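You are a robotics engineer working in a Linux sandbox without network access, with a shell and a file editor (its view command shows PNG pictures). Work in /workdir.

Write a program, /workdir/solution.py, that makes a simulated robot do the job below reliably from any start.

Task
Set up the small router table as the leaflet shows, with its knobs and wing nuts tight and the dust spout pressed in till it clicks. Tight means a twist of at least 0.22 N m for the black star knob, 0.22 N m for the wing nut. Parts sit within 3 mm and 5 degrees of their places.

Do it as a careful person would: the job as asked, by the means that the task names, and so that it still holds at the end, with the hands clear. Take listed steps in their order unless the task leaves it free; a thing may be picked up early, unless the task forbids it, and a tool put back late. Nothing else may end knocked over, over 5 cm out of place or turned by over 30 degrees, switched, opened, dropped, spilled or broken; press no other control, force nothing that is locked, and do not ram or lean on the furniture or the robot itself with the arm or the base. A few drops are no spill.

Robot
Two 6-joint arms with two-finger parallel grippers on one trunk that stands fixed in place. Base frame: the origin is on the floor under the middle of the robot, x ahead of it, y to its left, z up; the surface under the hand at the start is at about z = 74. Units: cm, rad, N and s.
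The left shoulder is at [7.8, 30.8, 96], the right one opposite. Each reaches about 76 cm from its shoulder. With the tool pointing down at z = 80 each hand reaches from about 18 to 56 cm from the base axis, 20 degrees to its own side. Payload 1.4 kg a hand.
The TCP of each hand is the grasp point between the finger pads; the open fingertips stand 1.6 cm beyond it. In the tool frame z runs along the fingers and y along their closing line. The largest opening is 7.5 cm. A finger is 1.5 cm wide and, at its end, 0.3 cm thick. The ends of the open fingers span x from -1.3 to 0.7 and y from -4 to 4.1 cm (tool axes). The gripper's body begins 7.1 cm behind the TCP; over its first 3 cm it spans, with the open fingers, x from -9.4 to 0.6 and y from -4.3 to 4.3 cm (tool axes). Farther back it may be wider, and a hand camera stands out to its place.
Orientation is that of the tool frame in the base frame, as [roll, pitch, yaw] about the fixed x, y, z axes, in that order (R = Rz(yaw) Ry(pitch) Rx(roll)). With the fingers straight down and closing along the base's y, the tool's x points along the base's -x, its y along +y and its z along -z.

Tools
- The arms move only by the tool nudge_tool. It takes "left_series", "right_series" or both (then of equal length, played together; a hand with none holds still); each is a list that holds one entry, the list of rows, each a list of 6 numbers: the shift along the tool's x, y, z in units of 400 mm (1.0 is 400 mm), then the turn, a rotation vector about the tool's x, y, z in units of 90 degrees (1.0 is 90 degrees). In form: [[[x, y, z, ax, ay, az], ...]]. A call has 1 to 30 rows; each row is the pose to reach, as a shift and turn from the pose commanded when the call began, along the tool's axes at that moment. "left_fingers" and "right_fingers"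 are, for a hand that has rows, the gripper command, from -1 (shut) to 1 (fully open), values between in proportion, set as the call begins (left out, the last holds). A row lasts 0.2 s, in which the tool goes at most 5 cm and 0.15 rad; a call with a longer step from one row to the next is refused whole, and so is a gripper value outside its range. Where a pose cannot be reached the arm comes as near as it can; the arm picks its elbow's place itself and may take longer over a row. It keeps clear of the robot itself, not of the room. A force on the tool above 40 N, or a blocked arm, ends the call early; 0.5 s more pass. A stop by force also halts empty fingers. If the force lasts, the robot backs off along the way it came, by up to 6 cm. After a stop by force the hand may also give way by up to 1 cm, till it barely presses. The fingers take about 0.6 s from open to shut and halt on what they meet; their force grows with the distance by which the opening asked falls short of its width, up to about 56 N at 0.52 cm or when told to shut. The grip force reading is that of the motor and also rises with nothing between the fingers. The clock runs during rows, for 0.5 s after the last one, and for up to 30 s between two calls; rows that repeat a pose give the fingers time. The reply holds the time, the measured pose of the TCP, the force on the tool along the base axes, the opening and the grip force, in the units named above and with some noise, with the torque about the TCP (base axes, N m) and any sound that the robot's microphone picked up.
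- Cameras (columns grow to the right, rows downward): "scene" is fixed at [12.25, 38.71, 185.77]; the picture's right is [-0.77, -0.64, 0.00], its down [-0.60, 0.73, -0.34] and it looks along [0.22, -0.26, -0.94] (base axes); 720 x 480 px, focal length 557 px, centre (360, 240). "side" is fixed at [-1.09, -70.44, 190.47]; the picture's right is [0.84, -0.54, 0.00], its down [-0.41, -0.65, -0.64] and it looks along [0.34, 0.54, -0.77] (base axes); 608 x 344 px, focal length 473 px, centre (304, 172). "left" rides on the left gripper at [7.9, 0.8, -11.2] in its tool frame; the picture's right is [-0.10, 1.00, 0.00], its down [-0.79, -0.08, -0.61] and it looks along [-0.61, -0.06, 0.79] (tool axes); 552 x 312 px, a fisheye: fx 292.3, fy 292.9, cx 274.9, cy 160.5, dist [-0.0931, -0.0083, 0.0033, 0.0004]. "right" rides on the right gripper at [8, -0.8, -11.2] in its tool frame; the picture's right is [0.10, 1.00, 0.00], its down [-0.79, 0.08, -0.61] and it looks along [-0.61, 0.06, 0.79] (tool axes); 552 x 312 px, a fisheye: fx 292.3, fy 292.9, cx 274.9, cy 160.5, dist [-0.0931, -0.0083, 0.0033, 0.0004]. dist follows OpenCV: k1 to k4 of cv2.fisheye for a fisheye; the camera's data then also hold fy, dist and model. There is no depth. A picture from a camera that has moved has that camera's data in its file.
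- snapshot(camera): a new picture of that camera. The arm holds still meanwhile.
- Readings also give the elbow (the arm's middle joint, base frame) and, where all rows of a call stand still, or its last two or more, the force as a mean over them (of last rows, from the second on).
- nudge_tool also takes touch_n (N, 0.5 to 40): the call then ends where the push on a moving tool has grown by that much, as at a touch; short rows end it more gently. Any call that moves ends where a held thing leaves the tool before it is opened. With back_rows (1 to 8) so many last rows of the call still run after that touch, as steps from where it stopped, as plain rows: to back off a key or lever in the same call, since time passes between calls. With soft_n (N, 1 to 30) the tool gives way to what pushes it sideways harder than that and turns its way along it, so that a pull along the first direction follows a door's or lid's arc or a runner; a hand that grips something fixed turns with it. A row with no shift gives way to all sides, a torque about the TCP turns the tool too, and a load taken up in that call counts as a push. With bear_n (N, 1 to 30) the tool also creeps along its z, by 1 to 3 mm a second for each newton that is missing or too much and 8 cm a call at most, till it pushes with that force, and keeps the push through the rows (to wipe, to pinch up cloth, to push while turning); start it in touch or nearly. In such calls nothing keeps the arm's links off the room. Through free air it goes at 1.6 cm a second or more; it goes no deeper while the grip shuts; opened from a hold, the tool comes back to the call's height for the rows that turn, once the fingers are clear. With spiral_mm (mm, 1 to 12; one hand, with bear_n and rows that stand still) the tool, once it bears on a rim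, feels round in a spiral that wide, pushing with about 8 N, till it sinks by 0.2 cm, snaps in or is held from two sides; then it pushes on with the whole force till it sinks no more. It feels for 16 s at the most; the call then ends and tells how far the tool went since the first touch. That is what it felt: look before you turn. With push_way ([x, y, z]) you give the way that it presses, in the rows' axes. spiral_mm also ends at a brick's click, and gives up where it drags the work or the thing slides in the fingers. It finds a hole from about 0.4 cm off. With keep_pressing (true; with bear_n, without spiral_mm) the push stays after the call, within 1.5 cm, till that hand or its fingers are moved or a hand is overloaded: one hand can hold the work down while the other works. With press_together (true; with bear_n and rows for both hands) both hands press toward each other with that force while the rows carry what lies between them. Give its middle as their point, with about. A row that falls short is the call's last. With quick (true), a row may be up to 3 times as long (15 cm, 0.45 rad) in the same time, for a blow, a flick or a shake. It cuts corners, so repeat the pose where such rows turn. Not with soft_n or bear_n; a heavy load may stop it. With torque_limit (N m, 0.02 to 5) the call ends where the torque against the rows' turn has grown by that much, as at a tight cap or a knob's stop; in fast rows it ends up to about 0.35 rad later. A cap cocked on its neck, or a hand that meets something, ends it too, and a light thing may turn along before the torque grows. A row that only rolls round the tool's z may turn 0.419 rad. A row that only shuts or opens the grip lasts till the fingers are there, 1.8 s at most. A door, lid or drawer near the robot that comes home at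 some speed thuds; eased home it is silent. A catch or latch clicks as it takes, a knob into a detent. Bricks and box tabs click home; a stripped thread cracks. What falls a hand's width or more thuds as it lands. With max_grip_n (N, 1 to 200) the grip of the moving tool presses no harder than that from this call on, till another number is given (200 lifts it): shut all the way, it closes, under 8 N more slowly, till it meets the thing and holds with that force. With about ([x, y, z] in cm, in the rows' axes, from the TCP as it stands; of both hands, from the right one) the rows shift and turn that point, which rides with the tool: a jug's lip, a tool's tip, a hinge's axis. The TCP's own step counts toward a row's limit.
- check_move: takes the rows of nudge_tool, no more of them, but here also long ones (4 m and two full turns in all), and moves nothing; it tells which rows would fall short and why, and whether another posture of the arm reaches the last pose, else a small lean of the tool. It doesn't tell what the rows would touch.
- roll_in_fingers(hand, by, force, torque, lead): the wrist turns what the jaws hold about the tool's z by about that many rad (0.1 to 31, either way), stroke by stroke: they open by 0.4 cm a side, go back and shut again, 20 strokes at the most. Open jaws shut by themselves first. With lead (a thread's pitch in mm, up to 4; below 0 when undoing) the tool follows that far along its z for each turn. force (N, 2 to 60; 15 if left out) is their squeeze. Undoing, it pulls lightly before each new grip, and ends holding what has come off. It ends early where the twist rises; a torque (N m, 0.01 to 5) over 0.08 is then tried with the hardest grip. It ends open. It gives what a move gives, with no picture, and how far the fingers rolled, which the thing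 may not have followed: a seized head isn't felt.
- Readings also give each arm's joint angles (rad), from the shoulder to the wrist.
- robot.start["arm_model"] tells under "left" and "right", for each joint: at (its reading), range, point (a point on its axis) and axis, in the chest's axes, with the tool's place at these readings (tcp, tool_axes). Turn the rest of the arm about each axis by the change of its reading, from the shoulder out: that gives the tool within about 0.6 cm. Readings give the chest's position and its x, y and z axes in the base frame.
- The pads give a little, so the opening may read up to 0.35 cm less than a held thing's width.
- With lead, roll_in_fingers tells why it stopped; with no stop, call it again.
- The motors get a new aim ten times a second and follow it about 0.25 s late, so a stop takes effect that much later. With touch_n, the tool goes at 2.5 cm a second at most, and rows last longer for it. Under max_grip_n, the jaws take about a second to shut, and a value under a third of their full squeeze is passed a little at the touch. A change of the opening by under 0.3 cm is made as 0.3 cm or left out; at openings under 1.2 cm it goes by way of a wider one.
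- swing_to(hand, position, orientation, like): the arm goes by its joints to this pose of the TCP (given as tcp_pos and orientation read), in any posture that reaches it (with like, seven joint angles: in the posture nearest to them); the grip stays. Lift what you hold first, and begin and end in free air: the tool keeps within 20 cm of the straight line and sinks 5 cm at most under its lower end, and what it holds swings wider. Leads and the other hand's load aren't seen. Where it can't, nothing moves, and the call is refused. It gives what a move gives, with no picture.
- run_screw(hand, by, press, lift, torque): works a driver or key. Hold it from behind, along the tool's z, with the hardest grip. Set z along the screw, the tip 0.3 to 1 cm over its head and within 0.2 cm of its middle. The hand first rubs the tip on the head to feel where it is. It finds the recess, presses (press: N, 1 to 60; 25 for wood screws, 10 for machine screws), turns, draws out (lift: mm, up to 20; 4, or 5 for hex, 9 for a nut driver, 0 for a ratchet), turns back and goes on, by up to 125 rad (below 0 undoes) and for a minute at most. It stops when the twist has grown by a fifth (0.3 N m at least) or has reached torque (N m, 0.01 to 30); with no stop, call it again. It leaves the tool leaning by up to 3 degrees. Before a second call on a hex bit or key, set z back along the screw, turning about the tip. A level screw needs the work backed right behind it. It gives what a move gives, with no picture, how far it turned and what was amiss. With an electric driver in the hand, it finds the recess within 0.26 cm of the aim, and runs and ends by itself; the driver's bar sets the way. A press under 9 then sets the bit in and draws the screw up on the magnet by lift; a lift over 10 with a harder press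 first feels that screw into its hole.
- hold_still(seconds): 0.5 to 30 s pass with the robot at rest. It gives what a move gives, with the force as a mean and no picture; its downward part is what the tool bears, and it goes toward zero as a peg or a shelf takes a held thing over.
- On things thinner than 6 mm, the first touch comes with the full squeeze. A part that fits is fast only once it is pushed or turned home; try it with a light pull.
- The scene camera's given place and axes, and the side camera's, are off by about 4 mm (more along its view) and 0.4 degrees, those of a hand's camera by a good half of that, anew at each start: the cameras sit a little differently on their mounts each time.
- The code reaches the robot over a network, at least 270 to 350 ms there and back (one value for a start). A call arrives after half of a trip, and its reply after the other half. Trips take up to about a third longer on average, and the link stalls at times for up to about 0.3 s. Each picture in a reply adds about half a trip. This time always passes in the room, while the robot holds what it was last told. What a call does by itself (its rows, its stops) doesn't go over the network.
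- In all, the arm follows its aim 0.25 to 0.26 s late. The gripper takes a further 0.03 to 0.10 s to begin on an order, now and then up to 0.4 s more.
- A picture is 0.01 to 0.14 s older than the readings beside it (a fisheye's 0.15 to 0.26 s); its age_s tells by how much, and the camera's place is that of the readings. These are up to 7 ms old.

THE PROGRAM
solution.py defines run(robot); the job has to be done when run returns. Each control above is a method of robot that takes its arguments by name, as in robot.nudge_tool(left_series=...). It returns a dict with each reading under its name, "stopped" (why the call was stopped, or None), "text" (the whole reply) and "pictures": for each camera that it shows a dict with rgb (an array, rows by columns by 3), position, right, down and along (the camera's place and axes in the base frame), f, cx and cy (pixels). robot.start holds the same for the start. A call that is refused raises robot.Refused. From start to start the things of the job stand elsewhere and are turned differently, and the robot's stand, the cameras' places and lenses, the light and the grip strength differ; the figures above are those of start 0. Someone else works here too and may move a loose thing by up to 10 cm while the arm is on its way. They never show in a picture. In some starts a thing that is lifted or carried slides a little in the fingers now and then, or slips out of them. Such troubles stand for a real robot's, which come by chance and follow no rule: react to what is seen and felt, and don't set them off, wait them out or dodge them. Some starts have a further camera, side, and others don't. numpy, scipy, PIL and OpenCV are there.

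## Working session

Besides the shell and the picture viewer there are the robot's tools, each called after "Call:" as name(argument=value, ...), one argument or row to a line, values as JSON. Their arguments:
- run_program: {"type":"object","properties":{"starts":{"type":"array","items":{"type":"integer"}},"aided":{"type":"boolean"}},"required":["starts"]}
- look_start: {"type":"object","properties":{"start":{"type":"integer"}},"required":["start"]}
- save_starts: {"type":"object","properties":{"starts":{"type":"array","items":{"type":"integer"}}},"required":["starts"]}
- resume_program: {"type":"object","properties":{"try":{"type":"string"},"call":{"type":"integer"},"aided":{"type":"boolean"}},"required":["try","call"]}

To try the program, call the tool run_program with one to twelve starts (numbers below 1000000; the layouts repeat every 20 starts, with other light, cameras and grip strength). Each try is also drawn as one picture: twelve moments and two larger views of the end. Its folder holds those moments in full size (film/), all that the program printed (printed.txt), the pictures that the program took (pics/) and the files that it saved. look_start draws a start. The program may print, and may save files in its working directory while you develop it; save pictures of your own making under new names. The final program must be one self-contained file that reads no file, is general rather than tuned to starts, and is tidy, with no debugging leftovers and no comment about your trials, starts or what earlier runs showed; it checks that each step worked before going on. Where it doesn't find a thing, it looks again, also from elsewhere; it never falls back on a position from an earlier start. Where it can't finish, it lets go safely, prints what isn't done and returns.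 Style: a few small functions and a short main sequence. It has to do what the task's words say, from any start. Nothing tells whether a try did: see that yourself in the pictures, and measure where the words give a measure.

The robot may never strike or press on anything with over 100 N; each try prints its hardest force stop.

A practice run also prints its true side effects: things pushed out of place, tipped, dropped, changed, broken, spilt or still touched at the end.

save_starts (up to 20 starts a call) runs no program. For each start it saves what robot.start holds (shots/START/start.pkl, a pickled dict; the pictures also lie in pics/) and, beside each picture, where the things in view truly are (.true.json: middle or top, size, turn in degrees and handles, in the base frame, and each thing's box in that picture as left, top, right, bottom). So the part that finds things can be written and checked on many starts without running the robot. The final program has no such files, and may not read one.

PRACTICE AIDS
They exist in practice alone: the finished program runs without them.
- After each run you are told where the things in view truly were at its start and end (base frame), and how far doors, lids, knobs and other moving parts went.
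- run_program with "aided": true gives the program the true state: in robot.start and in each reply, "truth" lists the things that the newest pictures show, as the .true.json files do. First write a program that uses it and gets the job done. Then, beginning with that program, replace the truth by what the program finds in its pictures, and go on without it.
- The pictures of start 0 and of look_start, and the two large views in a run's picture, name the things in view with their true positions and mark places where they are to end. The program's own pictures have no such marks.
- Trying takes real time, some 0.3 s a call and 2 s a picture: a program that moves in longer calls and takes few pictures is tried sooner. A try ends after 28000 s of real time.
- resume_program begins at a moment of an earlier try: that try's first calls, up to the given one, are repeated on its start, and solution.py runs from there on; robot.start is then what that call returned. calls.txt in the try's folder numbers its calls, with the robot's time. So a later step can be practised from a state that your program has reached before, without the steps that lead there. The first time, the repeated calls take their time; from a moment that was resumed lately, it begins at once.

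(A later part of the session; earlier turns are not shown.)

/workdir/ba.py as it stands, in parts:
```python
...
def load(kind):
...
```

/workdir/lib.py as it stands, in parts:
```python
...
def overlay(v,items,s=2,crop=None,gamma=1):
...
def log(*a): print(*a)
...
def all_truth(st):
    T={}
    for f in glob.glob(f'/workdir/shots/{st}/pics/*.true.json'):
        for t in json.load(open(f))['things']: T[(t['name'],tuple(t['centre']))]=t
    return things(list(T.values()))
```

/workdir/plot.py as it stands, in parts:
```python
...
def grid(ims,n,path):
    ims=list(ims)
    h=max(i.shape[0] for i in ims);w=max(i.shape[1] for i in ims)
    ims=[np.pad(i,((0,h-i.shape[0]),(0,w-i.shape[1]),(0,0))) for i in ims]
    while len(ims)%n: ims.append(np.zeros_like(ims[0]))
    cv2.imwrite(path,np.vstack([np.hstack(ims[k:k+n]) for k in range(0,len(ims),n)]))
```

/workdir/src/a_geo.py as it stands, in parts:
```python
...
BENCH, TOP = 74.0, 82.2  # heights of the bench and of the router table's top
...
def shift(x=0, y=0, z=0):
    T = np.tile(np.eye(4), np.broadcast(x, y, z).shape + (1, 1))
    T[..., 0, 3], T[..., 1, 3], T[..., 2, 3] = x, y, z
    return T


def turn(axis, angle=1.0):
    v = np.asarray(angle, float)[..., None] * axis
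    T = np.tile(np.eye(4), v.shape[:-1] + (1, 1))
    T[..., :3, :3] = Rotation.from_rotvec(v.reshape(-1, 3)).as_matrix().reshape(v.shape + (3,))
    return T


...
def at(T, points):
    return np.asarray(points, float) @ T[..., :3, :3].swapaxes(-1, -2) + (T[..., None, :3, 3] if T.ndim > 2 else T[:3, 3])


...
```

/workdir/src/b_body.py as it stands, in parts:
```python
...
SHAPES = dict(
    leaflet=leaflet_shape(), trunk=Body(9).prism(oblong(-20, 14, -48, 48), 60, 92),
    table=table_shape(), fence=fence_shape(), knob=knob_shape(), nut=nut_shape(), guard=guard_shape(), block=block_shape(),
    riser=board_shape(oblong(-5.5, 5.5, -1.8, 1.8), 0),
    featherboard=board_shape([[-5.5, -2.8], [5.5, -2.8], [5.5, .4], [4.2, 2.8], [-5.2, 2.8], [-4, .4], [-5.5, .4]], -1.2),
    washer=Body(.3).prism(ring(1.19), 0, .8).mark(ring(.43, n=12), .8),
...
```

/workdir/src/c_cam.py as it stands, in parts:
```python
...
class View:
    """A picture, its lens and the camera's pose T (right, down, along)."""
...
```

```bash
cd /workdir && cat src/f_plan.py src/h_job.py
```

```text
# ---------------------------------------------------------------- the parts, and how to take them where

class Kind:
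    """How a part can lie, its turns that change nothing, where to grip it and how far it slides home."""

    def __init__(self, grips, travel, symmetry=1, rests=(np.eye(4),), weight=0):
        self.grips, self.travel, self.rests, self.weight = grips, travel, rests, weight
        self.spins = turn(Z, np.arange(symmetry) * 2 * pi / symmetry)


# A grip is its middle (x, y, z), the direction in which the fingers close, its width and how poor it is.
KINDS = dict(
    fence=Kind([(0, -.8, 2.5, 0, 6, 0), (0, -4, 3.6, pi / 2, 1.4, .3), (-5, -4, 3.6, pi / 2, 1.4, 2), (5, -4, 3.6, pi / 2, 1.4, 2)], 2.6, weight=2.5),
    washer=Kind([(0, 0, .4, 0, 2.4, 0)], 1.4, 24),
    knob=Kind([(0, 0, 1.8, 0, 3.6, 0)], .6, 6),
    spout=Kind([(0, 0, 3.2, pi / 2, 3.4, 0)], 1.2, 24, (np.eye(4), turn(Y, 1.65))),
    riser=Kind([(0, 0, .6, pi / 2, 3.6, 0)], 3, 2),
    featherboard=Kind([(0, 0, .6, pi / 2, 5.6, 0)], 1.8),
    nut=Kind([(0, 0, 1.6, 0, 3.6, 0)], .6, 2, (np.eye(4), turn(X, pi / 2))),
    guard=Kind([(0, 1.3, 2.7, pi / 2, 1.4, 0)], 1.2, 1, (turn(X, .37),)),
    block=Kind([(0, 0, 2.5, 0, 2.8, 0), (0, 0, 2.5, pi / 2, 4.8, .1)], 1.2, 2, (np.eye(4), turn(Y, pi / 2))))
LEAD = 1.8  # how much wider than a grip the fingers open


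class Thing:
    def __init__(self, name, T):
        self.name, self.T, self.body, self.kind = name, T, SHAPES[name], KINDS.get(name)

    def floor(self, T):
        """The height of its lowest point at pose T."""
        return at(T, np.vstack(self.body.corners))[..., 2].min(-1)

    def on_bench(self, T):
        return shift(z=BENCH - self.floor(T)) @ T


def clearances(arm, q, balls, things):
    """For each posture, the least gap from the arm and its balls to the things, and that to the bench."""
    _, elbow, wrist, hand = (arm.base() @ T for T in links(q + arm.error[:6]))
    points = np.concatenate([at(hand, balls[:, :3]), at(wrist, [[0, 0, 0]]), at(elbow, [[0, 0, 11], [0, 0, 18]])], 1)
    radii = np.tile(np.r_[balls[:, 3], 4, 4, 4], len(q))
    gaps = np.min([thing.body.gaps(at(inv(thing.T), points.reshape(-1, 3)), radii) for thing in things], 0)
    return gaps.reshape(len(q), -1).min(1), (points[..., 2].ravel() - radii).reshape(len(q), -1).min(1) - BENCH


def strain(q):
    """How awkward postures are: near the joints' ends or near full stretch."""
    room = np.minimum(q - LOW, HIGH - q)
    return np.where(room.min(-1) < .025, np.inf, (60 * (.12 - room).clip(0) ** 2).sum(-1) + 4 * (.75 - q[..., 2]).clip(0) ** 2)


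def grasps(part):
    """The hand's poses in the part's frame, with their widths and costs."""
    found = []
    for *middle, way, width, cost in part.kind.grips:
        for flip in (0, pi)[:1 + (len(part.kind.spins) == 1)]:
            G = shift(*middle) @ turn(Z, way - pi / 2 + flip) @ DOWN @ turn(Y, np.arange(-24, 24) * pi / 24) @ shift(.25, 0, -.9)
            balls = gripper_balls(width + .6)
            gaps = part.body.gaps(at(G, balls[:, :3]).reshape(-1, 3), np.tile(balls[:, 3], len(G)))
            found += [(g, width, cost) for g in G[gaps.reshape(len(G), -1).min(1) > 0]]
    return [np.array(column) for column in zip(*found)]


def hands_at(part, T, G):
    """The hand's poses for grasps G of the part at T, raised till the fingertips clear what it rests on."""
    hands = T @ G
    tips = at(hands, [[-1.2, 0, 1.6], [.7, 0, 1.6]])[..., 2].min(-1)
    return shift(z=(part.floor(T) + .12 - tips).clip(0)) @ hands


def grasp_costs(arm, part, poses, things, rise=0):
    """The cost of each grasp, by pose, by spin of the part and by grasp. With rise, the part must come down so far."""
    G, widths, poor = grasps(part)
    poses = poses[:, None] @ part.kind.spins
    up = np.einsum('psi,gij->psgj', poses[..., 2, :3], G[:, :3, :3])
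    costs = np.full(up.shape[:3], np.inf)
    p, s, g = np.nonzero((up[..., 2] < -.45) & (abs(up[..., 1]) < .4))
    hands, up = hands_at(part, poses[p, s], G[g]), up[p, s, g]
    q = arm.solve(hands)
    cost = strain(q) + poor[g] + np.arccos(-up[:, 2].clip(-1, 1)) ** 2 * (12 if rise else 1) + 3 * up[:, 1] ** 2
    if rise:
        cost += strain(arm.solve(shift(z=rise) @ hands))
    for width in set(widths):
        chosen = np.isfinite(cost) & (widths[g] == width)
        if chosen.any():
            gap, bench = clearances(arm, q[chosen], gripper_balls(min(width + LEAD * .7, 7.5)), things)
            cost[chosen] += np.where((gap < 0) | (bench < -.45), np.inf, (1 - gap).clip(0) ** 2 + 3 * (-bench).clip(0))
    costs[p, s, g] = cost
    return costs


def stages(part, things, spots):
    """Free poses on the bench where the part may be put down and taken again."""
    lying = [turn(Z, yaw) @ rest for rest in part.kind.rests
             for yaw in np.arange(0, 6.2 / (len(part.kind.spins) if rest[2, 2] == 1 else 1), pi / 6)]
    poses = part.on_bench(np.array([shift(*spot) @ T for spot in spots for T in lying]))
    points = at(poses, part.body.edges[::7, :3]).reshape(-1, 3)
    gaps = np.min([thing.body.gaps(at(inv(thing.T), points), np.zeros(len(points))) for thing in things], 0)
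    return poses[gaps.reshape(len(poses), -1).min(1) > 1.5]


def first_leg(arms, part, goal, things, spots):
    """The cheapest way to the goal, by the bench if need be. Gives the first arm, its grasp and where it goes to."""
    poses = np.array([part.T, *stages(part, things, spots), goal])
    costs = np.array([np.concatenate([grasp_costs(arm, part, poses[:-1], things),
                                      grasp_costs(arm, part, poses[-1:], things, part.kind.travel + 1)]) for arm in arms])
    costs[1:, -1] = np.inf
    best, left = costs.min(2), np.r_[np.full(len(poses) - 1, np.inf), 0]
    for _ in range(3):
        onward = best + left[:, None] + 1.5
        left = np.minimum(left, (best + onward[:, 1:].min(1, keepdims=True)).min((0, 2)))
    total = best[:, :1] + onward[:, 1:]
    a, stage, g = np.unravel_index(total.argmin(), total.shape)
    log('plan', part.name, len(poses), 'cost', total.min().round(2), arms[a].name, 'first', best[a, 0, g].round(2), 'to', 'goal' if stage == len(poses) - 2 else poses[stage + 1][:2, 3], best[a, stage + 1, g].round(2), 'lean', np.degrees(np.arccos(-(part.T @ part.kind.spins[costs[a, 0, :, g].argmin()] @ grasps(part)[0][g])[2, 2])).round())  #dev
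    if np.isinf(total.min()):
        return None
    take, put = part.kind.spins[costs[a, [0, stage + 1], :, g].argmin(1)]
    G, widths, _ = grasps(part)
    return arms[a], take @ G[g], widths[g], poses[stage + 1] @ put @ inv(take), stage == len(poses) - 2


def travel(arm, T, things, **options):
    """Takes the hand to T on a short way that keeps it, and what it holds, clear of the things."""
    start, end, rng = arm.angles(), arm.solve(T), np.random.default_rng(0)
    balls = gripper_balls(arm.width)
    if arm.held:
        outline = at(arm.held.T, arm.held.body.edges[::9, :3])
        balls = np.vstack([balls, np.c_[outline, np.full(len(outline), .2)]])
    t = np.linspace(0, 1, 16)[:, None]
    vias = np.array([start, end]) + (np.array([[1, -1]]).T * (end - start)) * rng.uniform(0, .4, (120, 1, 1))
    vias[1:, :, 1:4] += rng.uniform(0, 1, (119, 2, 1)) * ([.2, 1.3, 1.1] - vias[1:, :, 1:4]) + rng.normal(0, .1, (119, 2, 3))
    weights = np.c_[(1 - t) ** 3, 3 * t * (1 - t) ** 2, 3 * t * t * (1 - t), t ** 3]
    knots = np.concatenate([np.tile(start, (120, 1, 1)), vias.clip(LOW + .05, HIGH - .05), np.tile(end, (120, 1, 1))], 1)
    paths = weights @ knots
    gaps = np.minimum(*clearances(arm, paths.reshape(-1, 6), balls, things)).reshape(120, -1)
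    lengths = norm(np.diff(paths, axis=1) * [45, 45, 35, 25, 25, 25], axis=2).sum(1)
    best = (lengths + 15 * ((3.5 - gaps).clip(0) ** 2).sum(1) + 300 * (.8 - gaps).clip(0).sum(1)).argmin()
    log('travel', arm.name, T[:3, 3], 'len', lengths[best].round(), 'gap', gaps[best].min().round(1), gaps[best][2:-2].min().round(1))  #dev
    if gaps[best].min() < min(0, gaps[best, 0] - .2) or np.isinf(strain(end)):
        raise Trouble(f'no free way for the {arm.name} arm')
    t = eased(lengths[best] / 4.5)[:, None]
    arm.follow(np.c_[(1 - t) ** 3, 3 * t * (1 - t) ** 2, 3 * t * t * (1 - t), t ** 3] @ knots[best], **options)


def viewpoint(arm, point, things, roll=0, lean=0, distance=8):
    """A pose of the hand from which its camera sees the point well, as near as may be to the one asked for."""
    rolls, leans, far = (grid.ravel() for grid in np.meshgrid(np.arange(-4, 5) * .4, np.arange(-1, 7) * .18, distance + np.arange(8) * 3))
    bearing = np.arctan2(*(point - arm.foot[:3, 3])[1::-1])
    hands = shift(*point) @ turn(Z, bearing) @ turn(Y, -leans) @ DOWN @ turn(Z, rolls) @ shift(.3 * far, 0, -far)
    q, eyes = arm.solve(hands), (hands @ arm.mount)[:, :3, 3]
    cost = strain(q) + (rolls - roll) ** 2 + (leans - lean) ** 2 + far / 15
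    cost += (3 - np.minimum(*clearances(arm, q, gripper_balls(7.5), things))).clip(0) ** 2 * 3
    for thing in things:
        cost += 5 * thing.body.hides(at(inv(thing.T), point + Z * .5), at(inv(thing.T), eyes), .1)
    return hands[cost.argmin()]


# ---------------------------------------------------------------- handling the parts

class Shop:
    """The arms and all that is known to be about."""

    def __init__(self, robot):
        self.robot, self.arms = robot, [Arm(robot, 'left'), Arm(robot, 'right')]
        self.things = [Thing('trunk', np.eye(4))]
        self.table, self.spots = None, []

    def others(self, *these):
        return [thing for thing in self.things if thing not in these]

    def cover(self, thing):
        """What may hide the thing in a picture."""
        held = [(arm.held.body, arm.hand() @ arm.held.T) for arm in self.arms if arm.held and arm.held is not thing]
        return held + [(other.body, other.T) for other in self.others(thing) if other.name != 'trunk']


def level(T, like):
    """T with the height and the slant of another pose."""
    R = T[:3, :3] @ like[:3, :3].T
    U = turn(Z, np.arctan2(R[1, 0] - R[0, 1], R[0, 0] + R[1, 1])) @ like
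    U[:2, 3] = T[:2, 3]
    return U


def sight_table(shop, arm, view, loose=.03):
    """Places the table in the view, and learns from it."""
    table, cover = shop.table, shop.cover(shop.table)
    doubt = np.diag(inv(arm.known))[[6, 7, 8, 3, 3, 3]] ** .5
    start = jiggle(view, table.body, table.T, np.r_[[.6] * 3, doubt[3:]], cover) if doubt[3] > .012 else table.T
    seen, share, trust = refine(view, table.body, start, within(1, 1, 1, .05, .05, .05), cover)
    log('table', arm.name, 'share', round(share, 2), 'sd', np.diag(inv(trust)) ** .5 * [10, 10, 10, 1e3, 1e3, 1e3])  #dev
    if share < .55:
        return None
    seen = arm.learn(view, seen, trust, table.T, [loose, loose, .01, 0, 0, loose / 20])
    return seen


def calibrate(shop, arm):
    """Looks at the table in several postures."""
    middle = shop.table.T[:3, 3]
    near = middle + unit(arm.foot[:3, 3] - middle) * [4, 4, 0]
    for roll, lean, distance in ((0, 0, 10), (1.2, 0, 8), (1.2, .5, 8), (0, .55, 6), (-1.2, .5, 8), (-1.2, 0, 8)):
        travel(arm, viewpoint(arm, near, shop.things, roll, lean, distance), shop.things)
        sight_table(shop, arm, arm.look())


def park(shop, arm):
    q = np.array([np.sign(arm.foot[1, 3]) * .35, .1, 1.55, 1.4, 0, 0])
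    if abs(arm.angles() - q).max() > .2:
        travel(arm, arm.base() @ links(q + arm.error[:6])[3], shop.things)


def sight_part(shop, arm, part):
    """Looks at a part on the bench from where the hand is. Tells whether it was there."""
    view, cover = arm.look(), shop.cover(part)
    start = jiggle(view, part.body, part.T, [.4, .4, .15, .002, .002, .002], cover)
    seen, share, trust = refine(view, part.body, start, within(.5, .5, .3, .01, .01, .15), cover)
    log('part', part.name, 'share', round(share, 2), 'moved', between(part.T, seen) * [10, 10, 10, 57, 57, 57], 'truth', off(part.name, seen))  #dev
    shot('part', view, part, seen)  #dev
    if share < .3:
        return False
    part.T = arm.learn(view, seen, trust, part.on_bench(level(seen, part.T)), [9, 9, .15, .05, .05, 9])
    return True


def sight_held(shop, arm, view):
    """Places the held part in the hand. Tells whether it is there."""
    part, hand = arm.held, arm.hand()
    axes = np.kron(np.eye(2), hand[:3, :3])
    seen, share, _ = refine(view, part.body, hand @ part.T, axes @ within(.25, .15, .2, .012, .06, .012) @ axes.T, prior=hand @ part.gripped)
    log('held', part.name, 'share', round(share, 2), 'moved', between(part.T, inv(hand) @ seen) * [10, 10, 10, 57, 57, 57], 'truth', off(part.name, seen))  #dev
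    shot('held', view, part, seen)  #dev
    part.T = inv(hand) @ seen
    return share > .25


def pick(shop, arm, part, G, width):
    """Takes the part from the bench with grasp G."""
    for back in (5, 2.5):
        above = hands_at(part, part.T, G) @ shift(z=-back)
        if back == 5:
            travel(arm, above, shop.things, opening=width + LEAD)
        else:
            arm.line(above)
        if not sight_part(shop, arm, part):
            raise Trouble(f'the {part.name} is not where it was')
    arm.line(hands_at(part, part.T, G), 1)
    arm.grip(0)
    log('grip', part.name, arm.width, arm.reply[arm.name + '_gripper_force'])  #dev
    if abs(arm.width - width) > .6:
        arm.grip(width + LEAD)
        arm.line(arm.hand() @ shift(z=-4))
        raise Trouble(f'the fingers missed the {part.name}')
    off_grip = between(inv(G), inv(arm.hand()) @ part.T @ np.eye(4))
    aimed = inv(arm.hand()) @ part.T @ G
    part.gripped = part.T = shift(aimed[0, 3], 0, aimed[2, 3]) @ turn(Y, between(np.eye(4), aimed)[4]) @ inv(G)
    shop.things.remove(part)
    arm.held, arm.load = part, np.r_[0, 0, part.kind.weight, 0, 0, 0]
    arm.line(shift(z=2) @ arm.hand() @ shift(z=-2.5), 1.5)
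    if not sight_held(shop, arm, arm.look()):
        raise Trouble(f'the {part.name} is not in the hand')


def release(shop, arm):
    part = arm.held
    part.T, arm.held, arm.load = arm.hand() @ part.T, None, np.zeros(6)
    arm.grip(arm.width + 1.3)
    arm.line(arm.hand() @ shift(z=-4.5), 1.5)
    return part


def put(shop, arm, T):
    """Sets the held part down on the bench."""
    part = arm.held
    down = hands_at(part, T, inv(part.T))
    travel(arm, shift(z=1.5) @ down @ shift(z=-2), shop.things)
    arm.line(shift(z=.6) @ down, 1.5)
    arm.line(shift(z=-.15) @ down, .5)
    shop.things.append(release(shop, arm))
    part.T = level(part.T, T)
    if not sight_part(shop, arm, part):
        raise Trouble(f'the {part.name} is not where it was put')


def bring(shop, part, place):
    """Gets the part into the left hand, fit to go to its place on the table. Gives that place, as it is turned."""
    for _ in range(5):
        leg = first_leg(shop.arms, part, shop.table.T @ place, shop.others(part), shop.spots)
        if leg is None:
            raise Trouble(f'no hand can take the {part.name}')
        arm, G, width, target, last = leg
        park(shop, shop.arms[arm.name == 'left'])
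        pick(shop, arm, part, G, width)
        if last:
            return inv(shop.table.T) @ target
        put(shop, arm, target)
    raise Trouble(f'the {part.name} did not get to the table')


def hover(shop, arm, place, height):
    """Brings the held part so high above its place. Gives the hand's pose with the part in place."""
    part, table = arm.held, shop.table.T
    travel(arm, shift(z=height + .7) @ table @ place @ inv(part.T), shop.things)
    for _ in range(2):
        view = arm.look()
        seen = sight_table(shop, arm, view, .1)
        shot('table', view, shop.table, seen)  #dev
        table = table if seen is None else seen
        if not sight_held(shop, arm, view):
            raise Trouble(f'the {part.name} slipped out')
        home = table @ place @ inv(part.T)
        arm.line(shift(z=height) @ home, 1)
    return home


FENCE = shift(0, 5.25, 0)
STEPS = [('fence', FENCE), ('washer', shift(11, 7.15, 1.2)), ('washer', shift(-11, 7.15, 1.2)),
         ('knob', shift(11, 7.15, 2)), ('knob', shift(-11, 7.15, 2)), ('spout', FENCE @ shift(0, -.1, 2.4)),
         ('riser', shift(0, -7.68, 0)), ('featherboard', shift(0, -6.48, 1.2)),
         ('nut', shift(3.5, -7.68, 2.4)), ('nut', shift(-3.5, -7.68, 2.4)),
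         ('guard', FENCE @ shift(0, -5.3, 3.6)), ('block', shift(-12.5, -3.2, -1.2))]
```

```bash
cd /workdir && cat dev_head.py main.py build.py lib.py plot.py
```

```text
import pickle,traceback,base64,zlib,time
np.set_printoptions(precision=2,suppress=True,linewidth=200)
class DEV: out=open('log.txt','w'); calls=0; pics=0; t=0; truth={}; rec=[]; shots=[]; states={}; view=None
def log(*a): print(f'[{DEV.calls} {DEV.t:.0f}]',*a,file=DEV.out,flush=True)
def record(a):
    r=a.reply; DEV.rec.append(dict(call=DEV.calls,h=a.name,q=a.q,aim=a.aim,f=r[a.name+'_wrist_force'],m=r[a.name+'_moment'],w=a.width,t=r['time_s']))
    if 'heard' in r['text'] or 'sound' in r['text'] or 'click' in r['text']: log('SOUND',[(k,v) for k,v in r.items() if k!='text' and isinstance(v,str)])
HEIGHT=dict(fence=4.8,riser=1.2,featherboard=1.2,washer=.8,knob=2.6,block=3.6,spout=5.2,guard=3.6,nut=2.2)
def things(tr):
    T={}
    for t in (tr['things'] if isinstance(tr,dict) else tr): T.setdefault(t['name'].split()[-1],[]).append(t)
    return T
def true_pose(kind,t):
    if kind=='table': return shift(*t['centre'][:2],TOP)@turn(Z,np.radians(t['yaw']))
    if kind=='leaflet': return shift(*t['centre'][:2],BENCH)@turn(Z,np.radians(t['yaw']))
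    return shift(*t['centre'])@turn(Z,np.radians(t['yaw']))@turn(X if kind in('guard','nut') else Y,np.radians(t['tilt']))@shift(z=-HEIGHT[kind]/2)
def off(name,T):
    if name not in DEV.truth or name not in HEIGHT: return None
    c=at(T,[0,0,HEIGHT[name]/2]); t=min(DEV.truth[name],key=lambda t:norm(c-t['centre']))
    return f"{(c-t['centre'])*10} tilt {np.degrees(np.arccos(T[2,2].clip(-1,1))):.1f}/{t['tilt']} yaw {np.degrees(np.arctan2(T[1,0],T[0,0])):.1f}/{t['yaw']}"
def shot(tag,view,thing,T):
    DEV.shots.append(dict(tag=tag,call=DEV.calls,name=thing.name,T=T,cam=view.T,free=np.packbits(view.free),truth=DEV.truth,body=thing.body.__dict__ if thing.name=='table' else None))
class Proxy:
    Refused=Exception
    def __init__(s,r): s.r=r; s.start=r.start; s.Refused=r.Refused; DEV.truth=things(r.start.get('truth',[]))
    def __getattr__(s,k):
        def f(**kw):
            DEV.calls+=1; r=getattr(s.r,k)(**kw); DEV.t=r.get('time_s',DEV.t)
            if k=='snapshot': DEV.truth=things(r.get('truth',[]))
            return r
        return f
def freeze(shop,extra=None):
    ar=[{k:v for k,v in a.__dict__.items() if k not in('robot','reply','held')} for a in shop.arms]
    th=lambda t:None if t is None else {k:(v.__dict__ if k=='body' else v) for k,v in t.__dict__.items() if k!='kind' and (k!='body' or t.name=='table')}
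    DEV.states[DEV.calls]=pickle.dumps(dict(arms=ar,held=[th(a.held) for a in shop.arms],things=[th(t) for t in shop.things],rest={k:v for k,v in shop.__dict__.items() if k not in('robot','arms','things','table')},extra=extra)); log('STATE',extra if isinstance(extra,(int,str)) else extra and extra[0])
def thaw(robot,blob):
    S=pickle.loads(blob); shop=Shop.__new__(Shop); shop.robot=robot; shop.__dict__.update(S['rest'])
    def th(d):
        if d is None: return None
        t=Thing(d['name'],d['T']); t.__dict__.update({k:v for k,v in d.items() if k!='body'})
        if 'body' in d: t.body=Body(1); t.body.__dict__.update(d['body'])
        return t
    shop.things=[th(d) for d in S['things']]; shop.table=[t for t in shop.things if t.name=='table'][0]; shop.arms=[]
    for d,h in zip(S['arms'],S['held']):
        a=Arm.__new__(Arm); a.__dict__.update(d); a.robot=robot; a.held=th(h); shop.arms.append(a)
    return shop,S['extra']
def run(robot):
    t0=time.time()
    try: work(Proxy(robot))
    except Exception: log(traceback.format_exc())
    finally: log('END real',round(time.time()-t0),'cpu',round(time.process_time())); pickle.dump(dict(rec=DEV.rec,shots=DEV.shots,states=DEV.states),open('log.pkl','wb'))
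def seed(robot):
    shop=Shop(robot); tb=DEV.truth['table'][0]['centre']
    st=[k for k,v in LAY.items() if things(v)['table'][0]['centre']==tb][0]; tr=things(LAY[st]); DEV.st=st
    shop.things+=[Thing(k,true_pose(k,t)) for k,ts in tr.items() for t in ts if k in KINDS or k in('table','leaflet')]
    shop.table=[t for t in shop.things if t.name=='table'][0]
    if 'leaflet' not in tr: shop.things.append(Thing('leaflet',shift(64.3+5*np.ceil((tb[0]+24-64.3)/5),tb[1]-1,BENCH)@turn(Z,-pi/2)))
    shop.spots=[(x,y) for x in (32,38,44,50) for y in range(-18,66,6)]
    return shop
def work(robot):
    shop=seed(robot); L,R=shop.arms
    for a in shop.arms: a.settle()
    park(shop,R); calibrate(shop,L); park(shop,L); calibrate(shop,R)
    for k,(name,place) in enumerate(STEPS):
        freeze(shop,k)
        part=min([t for t in shop.things if t.name==name],key=lambda t:t.T[0,3])
        place=bring(shop,part,place); tr=part.kind.travel
        home=hover(shop,L,place,tr+.5); freeze(shop,('hover',k,place,home))
        ok=False; rng=np.random.default_rng(0)
        for n in range(12):
            d=np.r_[rng.normal(0,.06,2)*(n>2),0]
            L.line(shift(*d)@shift(z=tr+.2)@home,1); L.line(shift(*d)@shift(z=tr-.6)@home,.3)
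            e=between(home@part.T,L.hand()@part.T); log('peck',name,n,e*[10,10,10,1e3,1e3,1e3],L.reply['left_wrist_force'])
            if e[2]<tr-.35: ok=True; break
        if not ok or name in('knob',): 
            v=L.look(); sight_held(shop,L,v); return
        L.line(shift(z=-.1)@home,.5); log('seat',between(home@part.T,L.hand()@part.T)*[10,10,10,1e3,1e3,1e3],L.reply['left_wrist_force'])
        release(shop,L); v=L.look(); log('placed',off(name,shop.table.T@place)); shop.table.body=shop.table.body.joined(part.body,place); shot('table',v,shop.table,sight_table(shop,L,v,.1))
"""build.py main.py [run_dir call]  -> dev solution.py"""
import sys,glob,pickle,base64,zlib,json
src=''.join(open(f).read() for f in sorted(glob.glob('src/*.py')))
out=src.replace('def run(robot)','def final_run(robot)')+'\n'+open('dev_head.py').read()
blob=None;call=0
if len(sys.argv)>2:
    call=int(sys.argv[3]); blob=base64.b64encode(zlib.compress(pickle.load(open(glob.glob(f'runs/{sys.argv[2]}*/log.pkl')[0],'rb'))['states'][call]))
out+=f'\nBLOB={blob!r}\nBLOB=BLOB and zlib.decompress(base64.b64decode(BLOB)); DEV.calls={call}\n'
LAY={}
for st in range(20):
    T={}
    for f in glob.glob(f'shots/{st}/pics/*.true.json'):
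        for t in json.load(open(f))['things']: T[(t['name'],tuple(t['centre']))]={k:t[k] for k in('name','centre','yaw','tilt')}
    LAY[st]=list(T.values())
out+=f'LAY={LAY!r}\n'+open(sys.argv[1]).read()
open('solution.py','w').write(out); compile(out,'solution.py','exec')
import pickle,json,glob,sys
for _f in sorted(glob.glob('/workdir/src/*.py')): exec(compile(open(_f).read(),_f,'exec'))
from plot import panel,grid
np.set_printoptions(precision=2,suppress=True,linewidth=170)
def things(tr):
    T={}
    for t in (tr['things'] if isinstance(tr,dict) else tr): T.setdefault(t['name'].split()[-1],[]).append(t)
    return T
def overlay(v,items,s=2,crop=None,gamma=1):
    im=cv2.resize((255*(v.rgb[:,:,::-1]/255)**gamma).astype('u1'),None,fx=s,fy=s,interpolation=cv2.INTER_CUBIC)
    m=cv2.resize(v.free.astype("u1"),None,fx=s,fy=s,interpolation=cv2.INTER_NEAREST)
    if crop is None: cv2.drawContours(im,cv2.findContours(m,cv2.RETR_LIST,cv2.CHAIN_APPROX_NONE)[0],-1,(0,200,255),1)
    for i,(b,T) in enumerate(items):
        E=v.edges(b,T,[x for k,x in enumerate(items) if k!=i])
        for u in v.pixel(at(T,E[:,:3])): cv2.circle(im,(int((u[0]+.5)*s*8),int((u[1]+.5)*s*8)),5,[(255,0,255),(255,255,0),(255,0,0),(0,0,255)][i%4],-1,cv2.LINE_AA,3)
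    if crop is not None:
        c,r=crop; u=v.pixel(np.array(c,float)); im=cv2.getRectSubPix(im,(int(2*r*s),int(2*r*s)),(float(u[0]*s),float(u[1]*s)))
    return im
HEIGHT=dict(fence=4.8,riser=1.2,featherboard=1.2,washer=.8,knob=2.6,block=3.6,spout=5.2,guard=3.6,nut=2.2)
def true_pose(kind,t):
    if kind=='table': return shift(*t['centre'][:2],TOP)@turn(Z,np.radians(t['yaw']))
    return shift(*t['centre'])@turn(Z,np.radians(t['yaw']))@turn(X if kind in('guard','nut') else Y,np.radians(t['tilt']))@shift(z=-HEIGHT[kind]/2)
def log(*a): print(*a)
def record(a): pass
def all_truth(st):
    T={}
    for f in glob.glob(f'/workdir/shots/{st}/pics/*.true.json'):
        for t in json.load(open(f))['things']: T[(t['name'],tuple(t['centre']))]=t
    return things(list(T.values()))
import cv2,numpy as np
def panel(series,title='',size=(420,300),xl=None,yl=None,line=False):
    im=np.full((size[1],size[0],3),255,np.uint8)
    X=np.concatenate([np.ravel(s[0]) for s in series]);Y=np.concatenate([np.ravel(s[1]) for s in series])
    xl=xl or (X.min()-1e-9,X.max()+1e-9); yl=yl or (Y.min()-1e-9,Y.max()+1e-9)
    f=lambda x,y:(int(40+(x-xl[0])/(xl[1]-xl[0])*(size[0]-50)),int(size[1]-20-(y-yl[0])/(yl[1]-yl[0])*(size[1]-40)))
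    for t in np.linspace(0,1,5):
        y=yl[0]+t*(yl[1]-yl[0]); x=xl[0]+t*(xl[1]-xl[0])
        cv2.line(im,f(xl[0],y),f(xl[1],y),(220,)*3); cv2.putText(im,f'{y:.3g}',(0,f(x,y)[1]),0,.35,(0,0,0))
        cv2.line(im,f(x,yl[0]),f(x,yl[1]),(220,)*3); cv2.putText(im,f'{x:.3g}',(f(x,y)[0]-12,size[1]-5),0,.35,(0,0,0))
    C=[(200,0,0),(0,0,220),(0,150,0),(0,150,200),(150,0,150),(150,150,0),(0,0,0),(120,120,120)]
    for i,s in enumerate(series):
        P=[f(x,y) for x,y in zip(np.ravel(s[0]),np.ravel(s[1])) if np.isfinite(y)]
        for p in P: cv2.circle(im,p,2,C[i%8],-1)
        if line and P: cv2.polylines(im,[np.array(P)],False,C[i%8])
    cv2.putText(im,title,(45,12),0,.45,(0,0,0)); return im
def grid(ims,n,path):
    ims=list(ims)
    h=max(i.shape[0] for i in ims);w=max(i.shape[1] for i in ims)
    ims=[np.pad(i,((0,h-i.shape[0]),(0,w-i.shape[1]),(0,0))) for i in ims]
    while len(ims)%n: ims.append(np.zeros_like(ims[0]))
    cv2.imwrite(path,np.vstack([np.hstack(ims[k:k+n]) for k in range(0,len(ims),n)]))
```

```bash
cd /workdir && ls runs/009_start1 runs/009_start1/film | head -40; grep -v "follow" runs/009_start1/log.txt | sed -n 1,200p | cut -c1-170 | head -130
```

```text
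runs/009_start1:
calls.txt
film
film.png
log.pkl
log.txt
pics
printed.txt
solution.py

runs/009_start1/film:
00_0s.png
01_13s.png
02_37s.png
03_48s.png
04_62s.png
05_86s.png
06_101s.png
07_123s.png
08_137s.png
09_154s.png
10_182s.png
11_199s.png
[2 2] travel right [ 31.64 -39.22 101.95] len 17.0 gap 4.0 4.0
[3 4] travel left [33.53 24.19 92.2 ] len 22.0 gap 4.0 4.0
[5 8] table left share 0.9 sd [0.13 0.12 0.2  1.63 2.14 1.2 ]
[5 8] learn left 0.6 [-4.84  5.92 -4.47 28.5  20.87 15.85]
[5 8] travel left [36.07 25.94 90.2 ] len 28.0 gap 3.4 3.6
[7 12] table left share 0.88 sd [0.13 0.22 0.32 4.41 3.8  2.56]
[7 12] learn left 0.9 [ 0.01  3.21  0.08  2.81 -0.51 -3.62]
[7 12] travel left [30.56 27.96 91.02] len 43.0 gap 3.2 3.6
[9 17] table left share 0.85 sd [0.23 0.36 0.35 1.89 2.71 1.51]
[9 17] learn left 1.9 [ 2.15  1.39 -0.75 -2.02  3.3   0.9 ]
[9 17] travel left [32.29 24.45 90.57] len 43.0 gap 4.0 4.0
[11 22] table left share 0.92 sd [0.14 0.11 0.17 1.42 1.68 1.21]
[11 22] learn left 0.7 [ 1.12  0.01  0.2  -0.61 -1.63  2.45]
[11 22] travel left [29.29 21.94 91.02] len 42.0 gap 4.0 4.0
[13 27] table left share 0.87 sd [0.3  0.14 0.26 1.38 1.83 1.48]
[13 27] learn left 1.4 [ 0.63 -0.86 -0.87 -6.4  -0.08 -0.92]
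[13 27] travel left [35.15 21.56 90.2 ] len 43.0 gap 3.4 3.6
[15 32] table left share 0.87 sd [0.11 0.14 0.23 2.5  3.33 1.2 ]
[15 32] learn left 1.7 [-1.41 -0.37 -0.66  0.77  4.44  0.19]
[15 32] travel left [ 31.6   39.46 101.98] len 40.0 gap 3.3 4.0
[16 37] travel right [34.55 14.2  90.5 ] len 77.0 gap 4.0 4.0
[18 43] table right share 0.79 sd [0.13 0.19 0.21 1.78 2.03 1.71]
[18 43] learn right 0.6 [ -8.51  -6.25  -3.04   0.86  40.17 -10.72]
[18 43] travel right [34.13 17.68 89.38] len 30.0 gap 3.4 3.8
[20 48] table right share 0.91 sd [0.14 0.12 0.15 1.3  1.47 1.25]
[20 48] learn right 0.8 [ 2.06  2.24  1.52  2.78  1.67 -1.26]
[20 48] travel right [33.47 16.65 88.61] len 27.0 gap 3.0 3.8
[22 52] table right share 0.81 sd [0.17 0.13 0.15 1.48 1.4  1.52]
[22 52] learn right 0.6 [-0.12  0.5  -0.92  0.01 -0.11 -2.64]
[22 52] travel right [34.89 14.73 89.67] len 42.0 gap 2.8 4.0
[24 57] table right share 0.81 sd [0.12 0.18 0.2  1.66 2.11 1.61]
[24 57] learn right 0.5 [ 0.3   0.33  0.37  2.03 -2.26  1.97]
[24 57] travel right [37.22 14.22 88.61] len 42.0 gap 2.8 3.4
[26 62] table right share 0.87 sd [0.14 0.17 0.16 1.69 2.04 1.37]
[26 62] learn right 2.9 [ 2.57  0.89  1.83 -1.3   0.45 -2.53]
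[26 62] travel right [37.89 15.25 89.38] len 25.0 gap 2.9 4.0
[28 66] table right share 0.85 sd [0.14 0.17 0.18 1.87 2.36 1.41]
[28 66] learn right 2.8 [ 2.42 -0.46  0.01  1.32  2.39 -1.65]
[28 66] STATE 0
[28 66] plan fence 8 cost 1.5 left first 0.0 to goal 0.0 lean 0.0
[28 66] travel right [ 31.69 -39.59 101.84] len 81.0 gap 4.0 4.0
[30 75] travel left [48.03 48.85 82.4 ] len 52.0 gap 2.0 4.0
[32 80] part fence share 0.87 moved [-1.17  1.18  0.24 -0.01  0.02  0.4 ] truth [-1.16  1.19  0.24] tilt 0.0/0 yaw -3.6/-4.0
[32 80] learn left 0.0 [ 0.    0.    0.24 -0.2   0.35 -0.  ]
[34 82] part fence share 0.86 moved [-0.59  0.27  0.23  0.1   0.01  0.01] truth [-1.78  1.4   0.37] tilt 0.1/0 yaw -3.6/-4.0
[34 82] learn left 0.0 [ 0.    0.    0.29  1.7   0.13 -0.  ]
[36 86] grip fence 5.98 56.3
[38 89] held fence share 0.79 moved [ 0.25 -0.26  0.14 -0.26  0.04  0.01] truth [-0.85  0.17  0.41] tilt 0.4/0 yaw -3.6/-4.0
[38 89] travel left [44.27 23.28 89.45] len 54.0 gap 0.4 1.2
[40 95] table left share 0.95 sd [ 0.23  0.18  0.37  2.51 12.3   4.23]
[40 95] learn left 0.5 [-0.35 -1.13  0.39  0.76 -0.99 -3.21]
[40 95] held fence share 0.89 moved [-0.11  0.04  0.    0.   -0.07  0.  ] truth [-0.02 -1.31 -0.06] tilt 0.2/0 yaw -84.2/-84.0
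[42 97] table left share 0.96 sd [ 0.23  0.16  0.35  2.33 12.75  4.25]
[42 97] learn left 0.6 [-0.35 -1.19  0.28 -0.76 -1.98 -2.61]
[42 97] held fence share 0.89 moved [ 0.03 -0.01 -0.07 -0.01  0.02  0.  ] truth [-0.78 -1.36  0.01] tilt 0.3/0 yaw -84.2/-85.0
[43 99] STATE hover
[45 103] peck fence 0 [ 1.49  0.14 18.41  0.56 -5.52  1.49] [-0.1, 0.6, -2.4]
[46 105] seat [ 0.73  0.6  -0.43  1.95  1.6   0.51] [2.2, -0.5, 1.8]
[49 110] placed [-0.79  0.49  0.  ] tilt 0.0/0 yaw -84.0/-85.0
[49 110] table left share 0.84 sd [0.1  0.11 0.18 1.25 1.54 0.73]
[49 110] learn left 0.6 [-0.22 -0.11 -0.38  2.68  1.07 -3.21]
[49 110] STATE 1
[49 110] plan washer 23 cost 2.27 left first 0.0 to goal 0.77 lean 0.0
[49 110] travel left [ 27.95 -11.26  80.72] len 74.0 gap 1.7 4.0
[52 121] part washer share 0.91 moved [ 1.02 -1.35  0.64  0.04  0.03 -0.07] truth [ 1.03 -1.35  0.64] tilt 0.1/0 yaw -96.1/-96.0
[52 121] learn left 0.0 [0.   0.   0.64 0.68 0.56 0.  ]
[54 123] part washer share 0.86 moved [-0.77 -0.01 -0.64 -0.06  0.07 -0.02] truth [ 0.26 -1.18 -0.28] tilt 0.1/0 yaw -96.1/-96.0
[54 123] learn left 0.0 [ 0.    0.   -0.3  -1.    1.16  0.  ]
[56 127] grip washer 2.21 56.5
[58 129] held washer share 0.71 moved [ 0.52  0.02  0.17 -0.01 -1.68 -0.  ] truth [ 2.27 -0.58 -0.48] tilt 1.7/0 yaw -95.9/-98.0
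[58 129] travel left [48.48 12.76 87.66] len 38.0 gap 1.0 3.5
[60 134] table left share 0.88 sd [0.15 0.11 0.19 2.19 1.36 1.42]
[60 134] learn left 0.3 [-0.24  0.39 -0.48 -1.94 -1.05  0.76]
[60 134] held washer share 0.55 moved [ 0.16 -0.02 -0.06 -0.01  0.48 -0.  ] truth [-0.12  1.73  0.59] tilt 1.3/2 yaw -53.9/-56.0
[62 137] table left share 0.87 sd [0.16 0.11 0.18 2.12 1.34 1.44]
[62 137] learn left 1.3 [ 0.33 -0.12 -0.82 -3.13 -3.52  2.38]
[62 137] held washer share 0.48 moved [-0.3   0.41  0.28  0.03  0.4   0.  ] truth [0.79 0.78 0.03] tilt 0.7/2 yaw -54.1/-56.0
[63 139] STATE hover
[65 142] peck washer 0 [ 0.03  0.19  7.8   4.93 -3.69  1.46] [-0.2, 0.6, 1.3]
[66 144] seat [ 0.54  0.22  0.31  4.74 -2.43 -0.1 ] [-0.5, -0.7, 5.4]
[69 149] placed [-0.39  0.08  0.  ] tilt 0.0/0 yaw -54.0/-56.0
[69 149] table left share 0.83 sd [0.15 0.11 0.2  2.28 1.43 1.44]
[69 149] learn left 0.5 [-0.34 -0.62 -0.57 -1.24  1.09 -1.89]
[69 149] STATE 2
[69 149] plan washer 23 cost 3.49 left first 0.45 to goal 1.54 lean 15.0
[69 149] travel left [55.19  3.91 80.81] len 50.0 gap 1.6 4.0
[71 154] part washer share 0.9 moved [-0.26 -0.26  1.3  -0.    0.01 -0.02] truth [-0.26 -0.26  1.3 ] tilt 0.0/0 yaw -142.0/-142.0
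[71 154] learn left 0.2 [ 0.    0.    1.3  -0.04  0.11  0.  ]
[73 157] part washer share 0.92 moved [ 1.16  1.88 -0.25 -0.02 -0.15 -0.3 ] truth [0.86 1.65 0.95] tilt 0.1/0 yaw -142.3/-142.0
[73 157] learn left 0.1 [ 0.    0.    0.95 -0.44 -2.64  0.  ]
[75 161] grip washer 2.21 55.9
[77 163] held washer share 0.71 moved [ 0.29  0.2   0.42 -0.01  0.42 -0.  ] truth [1.48 0.36 1.7 ] tilt 0.4/0 yaw -142.5/-142.0
[77 163] travel left [46.03 34.39 87.65] len 67.0 gap 1.0 4.0
[79 170] table left share 0.94 sd [0.21 0.12 0.8  6.99 2.44 1.7 ]
[79 170] learn left 0.4 [-0.13  0.96 -0.1  -1.89  1.49  0.4 ]
[79 170] held washer share 0.59 moved [-0.26 -0.5  -0.66 -0.01 -1.01 -0.  ] truth [-1.64  0.96  1.04] tilt 1.2/1 yaw -98.8/-99.0
[81 172] table left share 0.94 sd [0.22 0.11 0.8  6.86 2.47 1.68]
[81 172] learn left 0.2 [-0.12 -0.31 -0.06 -1.87  1.41 -0.88]
[81 172] held washer share 0.51 moved [ 0.15 -0.17  0.3   0.02  0.65  0.  ] truth [-2.12  0.21  0.1 ] tilt 0.2/0 yaw -99.0/-99.0
[82 174] STATE hover
[84 177] peck washer 0 [ 0.1   0.01 15.53  1.57 -2.15  0.86] [-0.1, -1.6, 7.8]
[86 180] peck washer 1 [-0.28  1.24  8.71  5.06  1.23  2.15] [0.5, -0.8, 2.1]
[87 182] seat [-0.34 -0.18  0.93  4.87 -0.71 -3.01] [-0.7, 0.1, 5.2]
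[90 186] placed [-1.39  0.87  0.  ] tilt 0.0/0 yaw -99.0/-99.0
[90 186] table left share 0.85 sd [0.2  0.1  0.47 4.21 2.09 1.55]
[90 186] learn left 0.8 [-0.11 -0.36 -0.76  2.71  1.56 -3.46]
[90 186] STATE 3
[90 186] plan knob 31 cost 3.05 right first 0.02 to [44.  0.] 0.03 lean 8.0
[90 186] travel left [ 31.61  39.46 101.97] len 52.0 gap 2.2 4.0
[91 194] travel right [ 30.39 -22.37  81.62] len 54.0 gap 2.4 4.0
[93 199] part knob share 0.01 moved [-11.75 -10.57  -0.32  -0.19   0.06  -0.25] truth [-103.73    1.47   -0.32] tilt 0.2/0 yaw -96.3/-95.0
[93 199] Traceback (most recent call last):
  File "solution.py", line 822, in run
    try: work(Proxy(robot))
         ~~~~^^^^^^^^^^^^^^
  File "solution.py", line 844, in work
    place=bring(shop,part,place); tr=part.kind.travel
  File "solution.py", line 744, in bring
    pick(shop, arm, part, G, width)
    ~~~~^^^^^^^^^^^^^^^^^^^^^^^^^^^
  File "solution.py", line 697, in pick
    raise Trouble(f'the {part.name} is not where it was')
<run_path>.Trouble: the knob is not where it was

[93 199] END real 243 cpu 8
```

View /workdir/runs/009_start1/film.png

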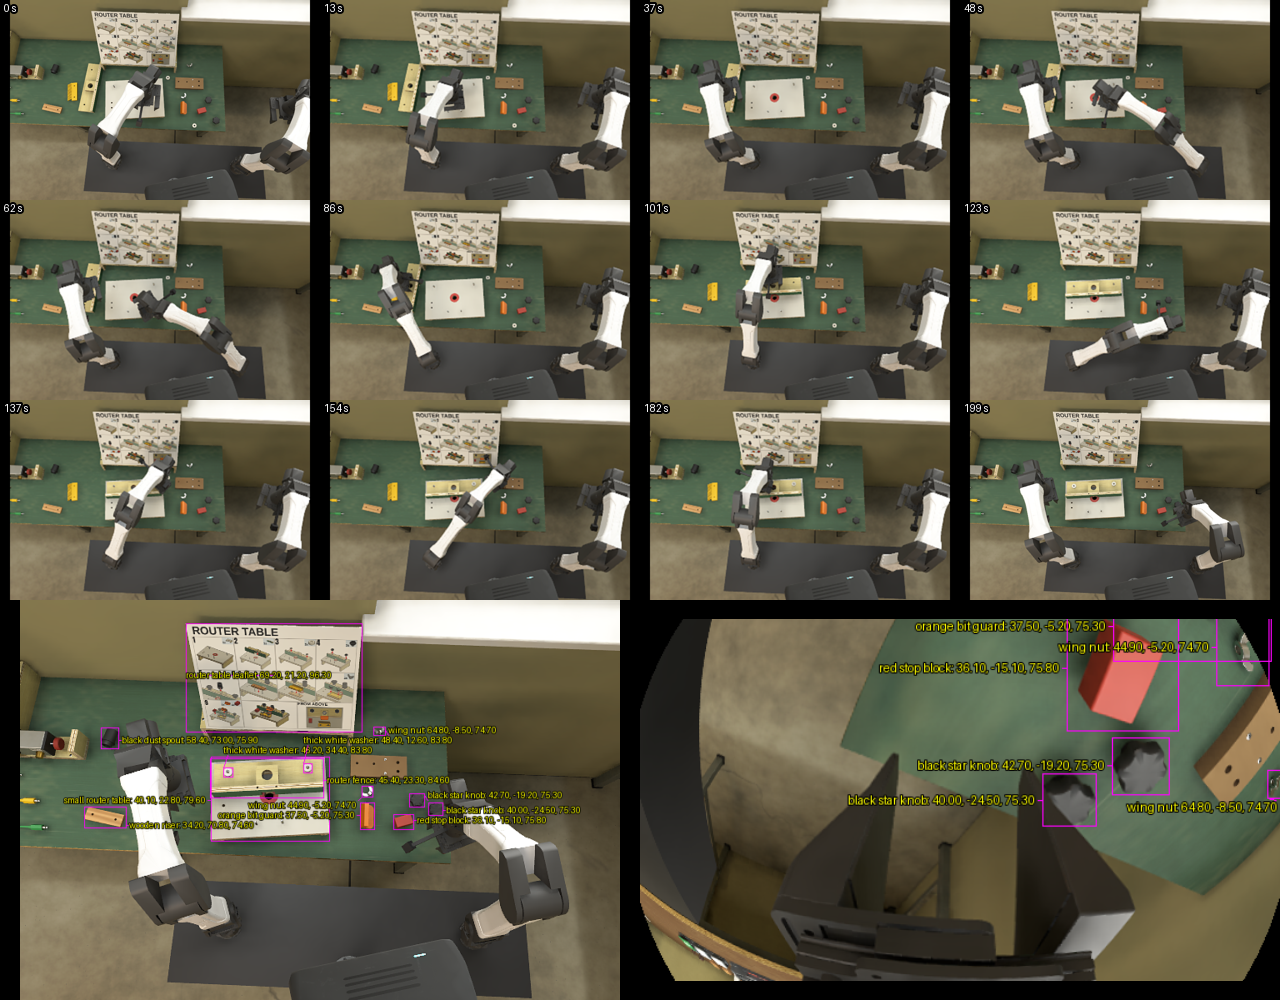

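```bash
cd /workdir && cat > t9.py <<'E'
from lib import *
D=pickle.load(open('runs/009_start1/log.pkl','rb'))
for s in D['shots']:
    print(s['call'],s['tag'],s['name'],[(t['centre'],t['yaw']) for t in s['truth'].get('leaflet',[])],[(t['centre'],t['yaw']) for t in s['truth'].get('table',[])])
print(all_truth(1).get('leaflet'))
E
python3 t9.py; cat runs/009_start1/printed.txt | head; sed -n 68,78p runs/009_start1/calls.txt | cut -c1-300; ls runs/009_start1/pics | tail -30
```

```text
32 part fence [([69.3, 22.0, 96.3], -90.0)] [([40.1, 22.8, 79.6], -84.0)]
34 part fence [([69.3, 22.0, 96.3], -90.0)] [([40.1, 22.8, 79.6], -84.0)]
38 held fence [([69.3, 22.0, 96.3], -90.0)] [([40.1, 22.8, 79.6], -84.0)]
40 table table [([69.2, 21.2, 96.3], -89.0)] [([40.1, 22.8, 79.6], -84.0)]
40 held fence [([69.2, 21.2, 96.3], -89.0)] [([40.1, 22.8, 79.6], -84.0)]
42 table table [([69.2, 21.2, 96.3], -89.0)] [([40.1, 22.8, 79.6], -84.0)]
42 held fence [([69.2, 21.2, 96.3], -89.0)] [([40.1, 22.8, 79.6], -84.0)]
49 table table [([69.2, 21.2, 96.3], -89.0)] [([40.1, 22.8, 79.6], -84.0)]
52 part washer [] [([40.1, 22.8, 79.6], -84.0)]
54 part washer [] [([40.1, 22.8, 79.6], -84.0)]
58 held washer [] [([40.1, 22.8, 79.6], -84.0)]
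60 table table [([69.2, 21.2, 96.3], -89.0)] [([40.1, 22.8, 79.6], -84.0)]
60 held washer [([69.2, 21.2, 96.3], -89.0)] [([40.1, 22.8, 79.6], -84.0)]
62 table table [([69.2, 21.2, 96.3], -89.0)] [([40.1, 22.8, 79.6], -84.0)]
62 held washer [([69.2, 21.2, 96.3], -89.0)] [([40.1, 22.8, 79.6], -84.0)]
69 table table [([69.2, 21.2, 96.3], -89.0)] [([40.1, 22.8, 79.6], -84.0)]
71 part washer [([69.2, 21.2, 96.3], -89.0)] [([40.1, 22.8, 79.6], -84.0)]
73 part washer [([69.2, 21.2, 96.3], -89.0)] [([40.1, 22.8, 79.6], -84.0)]
77 held washer [([69.2, 21.2, 96.3], -89.0)] [([40.1, 22.8, 79.6], -84.0)]
79 table table [([69.2, 21.2, 96.3], -89.0)] [([40.1, 22.8, 79.6], -84.0)]
79 held washer [([69.2, 21.2, 96.3], -89.0)] [([40.1, 22.8, 79.6], -84.0)]
81 table table [([69.2, 21.2, 96.3], -89.0)] [([40.1, 22.8, 79.6], -84.0)]
81 held washer [([69.2, 21.2, 96.3], -89.0)] [([40.1, 22.8, 79.6], -84.0)]
90 table table [([69.2, 21.2, 96.3], -89.0)] [([40.1, 22.8, 79.6], -84.0)]
93 part knob [([69.2, 21.2, 96.3], -89.0)] [([40.1, 22.8, 79.6], -84.0)]
[{'name': 'router table leaflet', 'centre': [69.3, 22.0, 96.3], 'size': [42.0, 19.3, 26.5], 'yaw': -90.0, 'tilt': 0, 'foot_top_z': [83.0, 109.5], 'box': [217, 198, 491, 385]}]
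68 148.9 s nudge_tool
69 149.2 s snapshot
70 154.5 s nudge_tool
71 154.8 s snapshot
72 156.6 s nudge_tool
73 156.9 s snapshot
74 159.5 s nudge_tool
75 160.9 s nudge_tool
76 163.1 s nudge_tool
77 163.4 s snapshot
78 169.6 s nudge_tool
055_left.json
055_left.png
064_left.json
064_left.png
068_left.json
068_left.png
071_left.json
071_left.png
075_left.json
075_left.png
078_left.json
078_left.png
081_left.json
081_left.png
089_left.json
089_left.png
092_left.json
092_left.png
094_left.json
094_left.png
099_left.json
099_left.png
101_left.json
101_left.png
103_left.json
103_left.png
114_left.json
114_left.png
118_right.json
118_right.png
```

View /workdir/runs/009_start1/film/09_154s.png

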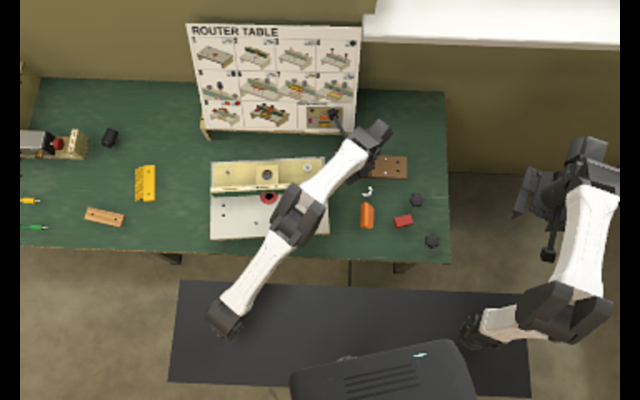

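```bash
cd /workdir && cat > t10.py <<'E'
from lib import *
ims=[]
for st in (0,1,3,5,8,11,12,14):
    S=pickle.load(open(f'shots/{st}/start.pkl','rb')); tr=all_truth(st)
    if 'leaflet' not in tr: continue
    T=shift(*tr['leaflet'][0]['centre'][:2],BENCH)@turn(Z,np.radians(tr['leaflet'][0]['yaw']))
    print(st,tr['leaflet'][0], {k:S['pictures'][k]['position'] for k in S['pictures']})
    for c in ('side',):
        if c in S['pictures']:
            v=View(S['pictures'][c]); ims.append(overlay(v,[(SHAPES['leaflet'],T)],2.5,(at(T,[0,0,14]),85)))
grid(ims,3,'view/a.png')
E
python3 t10.py
```

```text
1 {'name': 'router table leaflet', 'centre': [69.3, 22.0, 96.3], 'size': [42.0, 19.3, 26.5], 'yaw': -90.0, 'tilt': 0, 'foot_top_z': [83.0, 109.5], 'box': [217, 198, 491, 385]} {'scene': array([  6.19,   7.13, 199.31]), 'right': array([ 18.72, -46.21, 112.19]), 'left': array([ 22.02,  15.72, 112.2 ]), 'side': array([ 71.02, -49.79, 177.04])}
```

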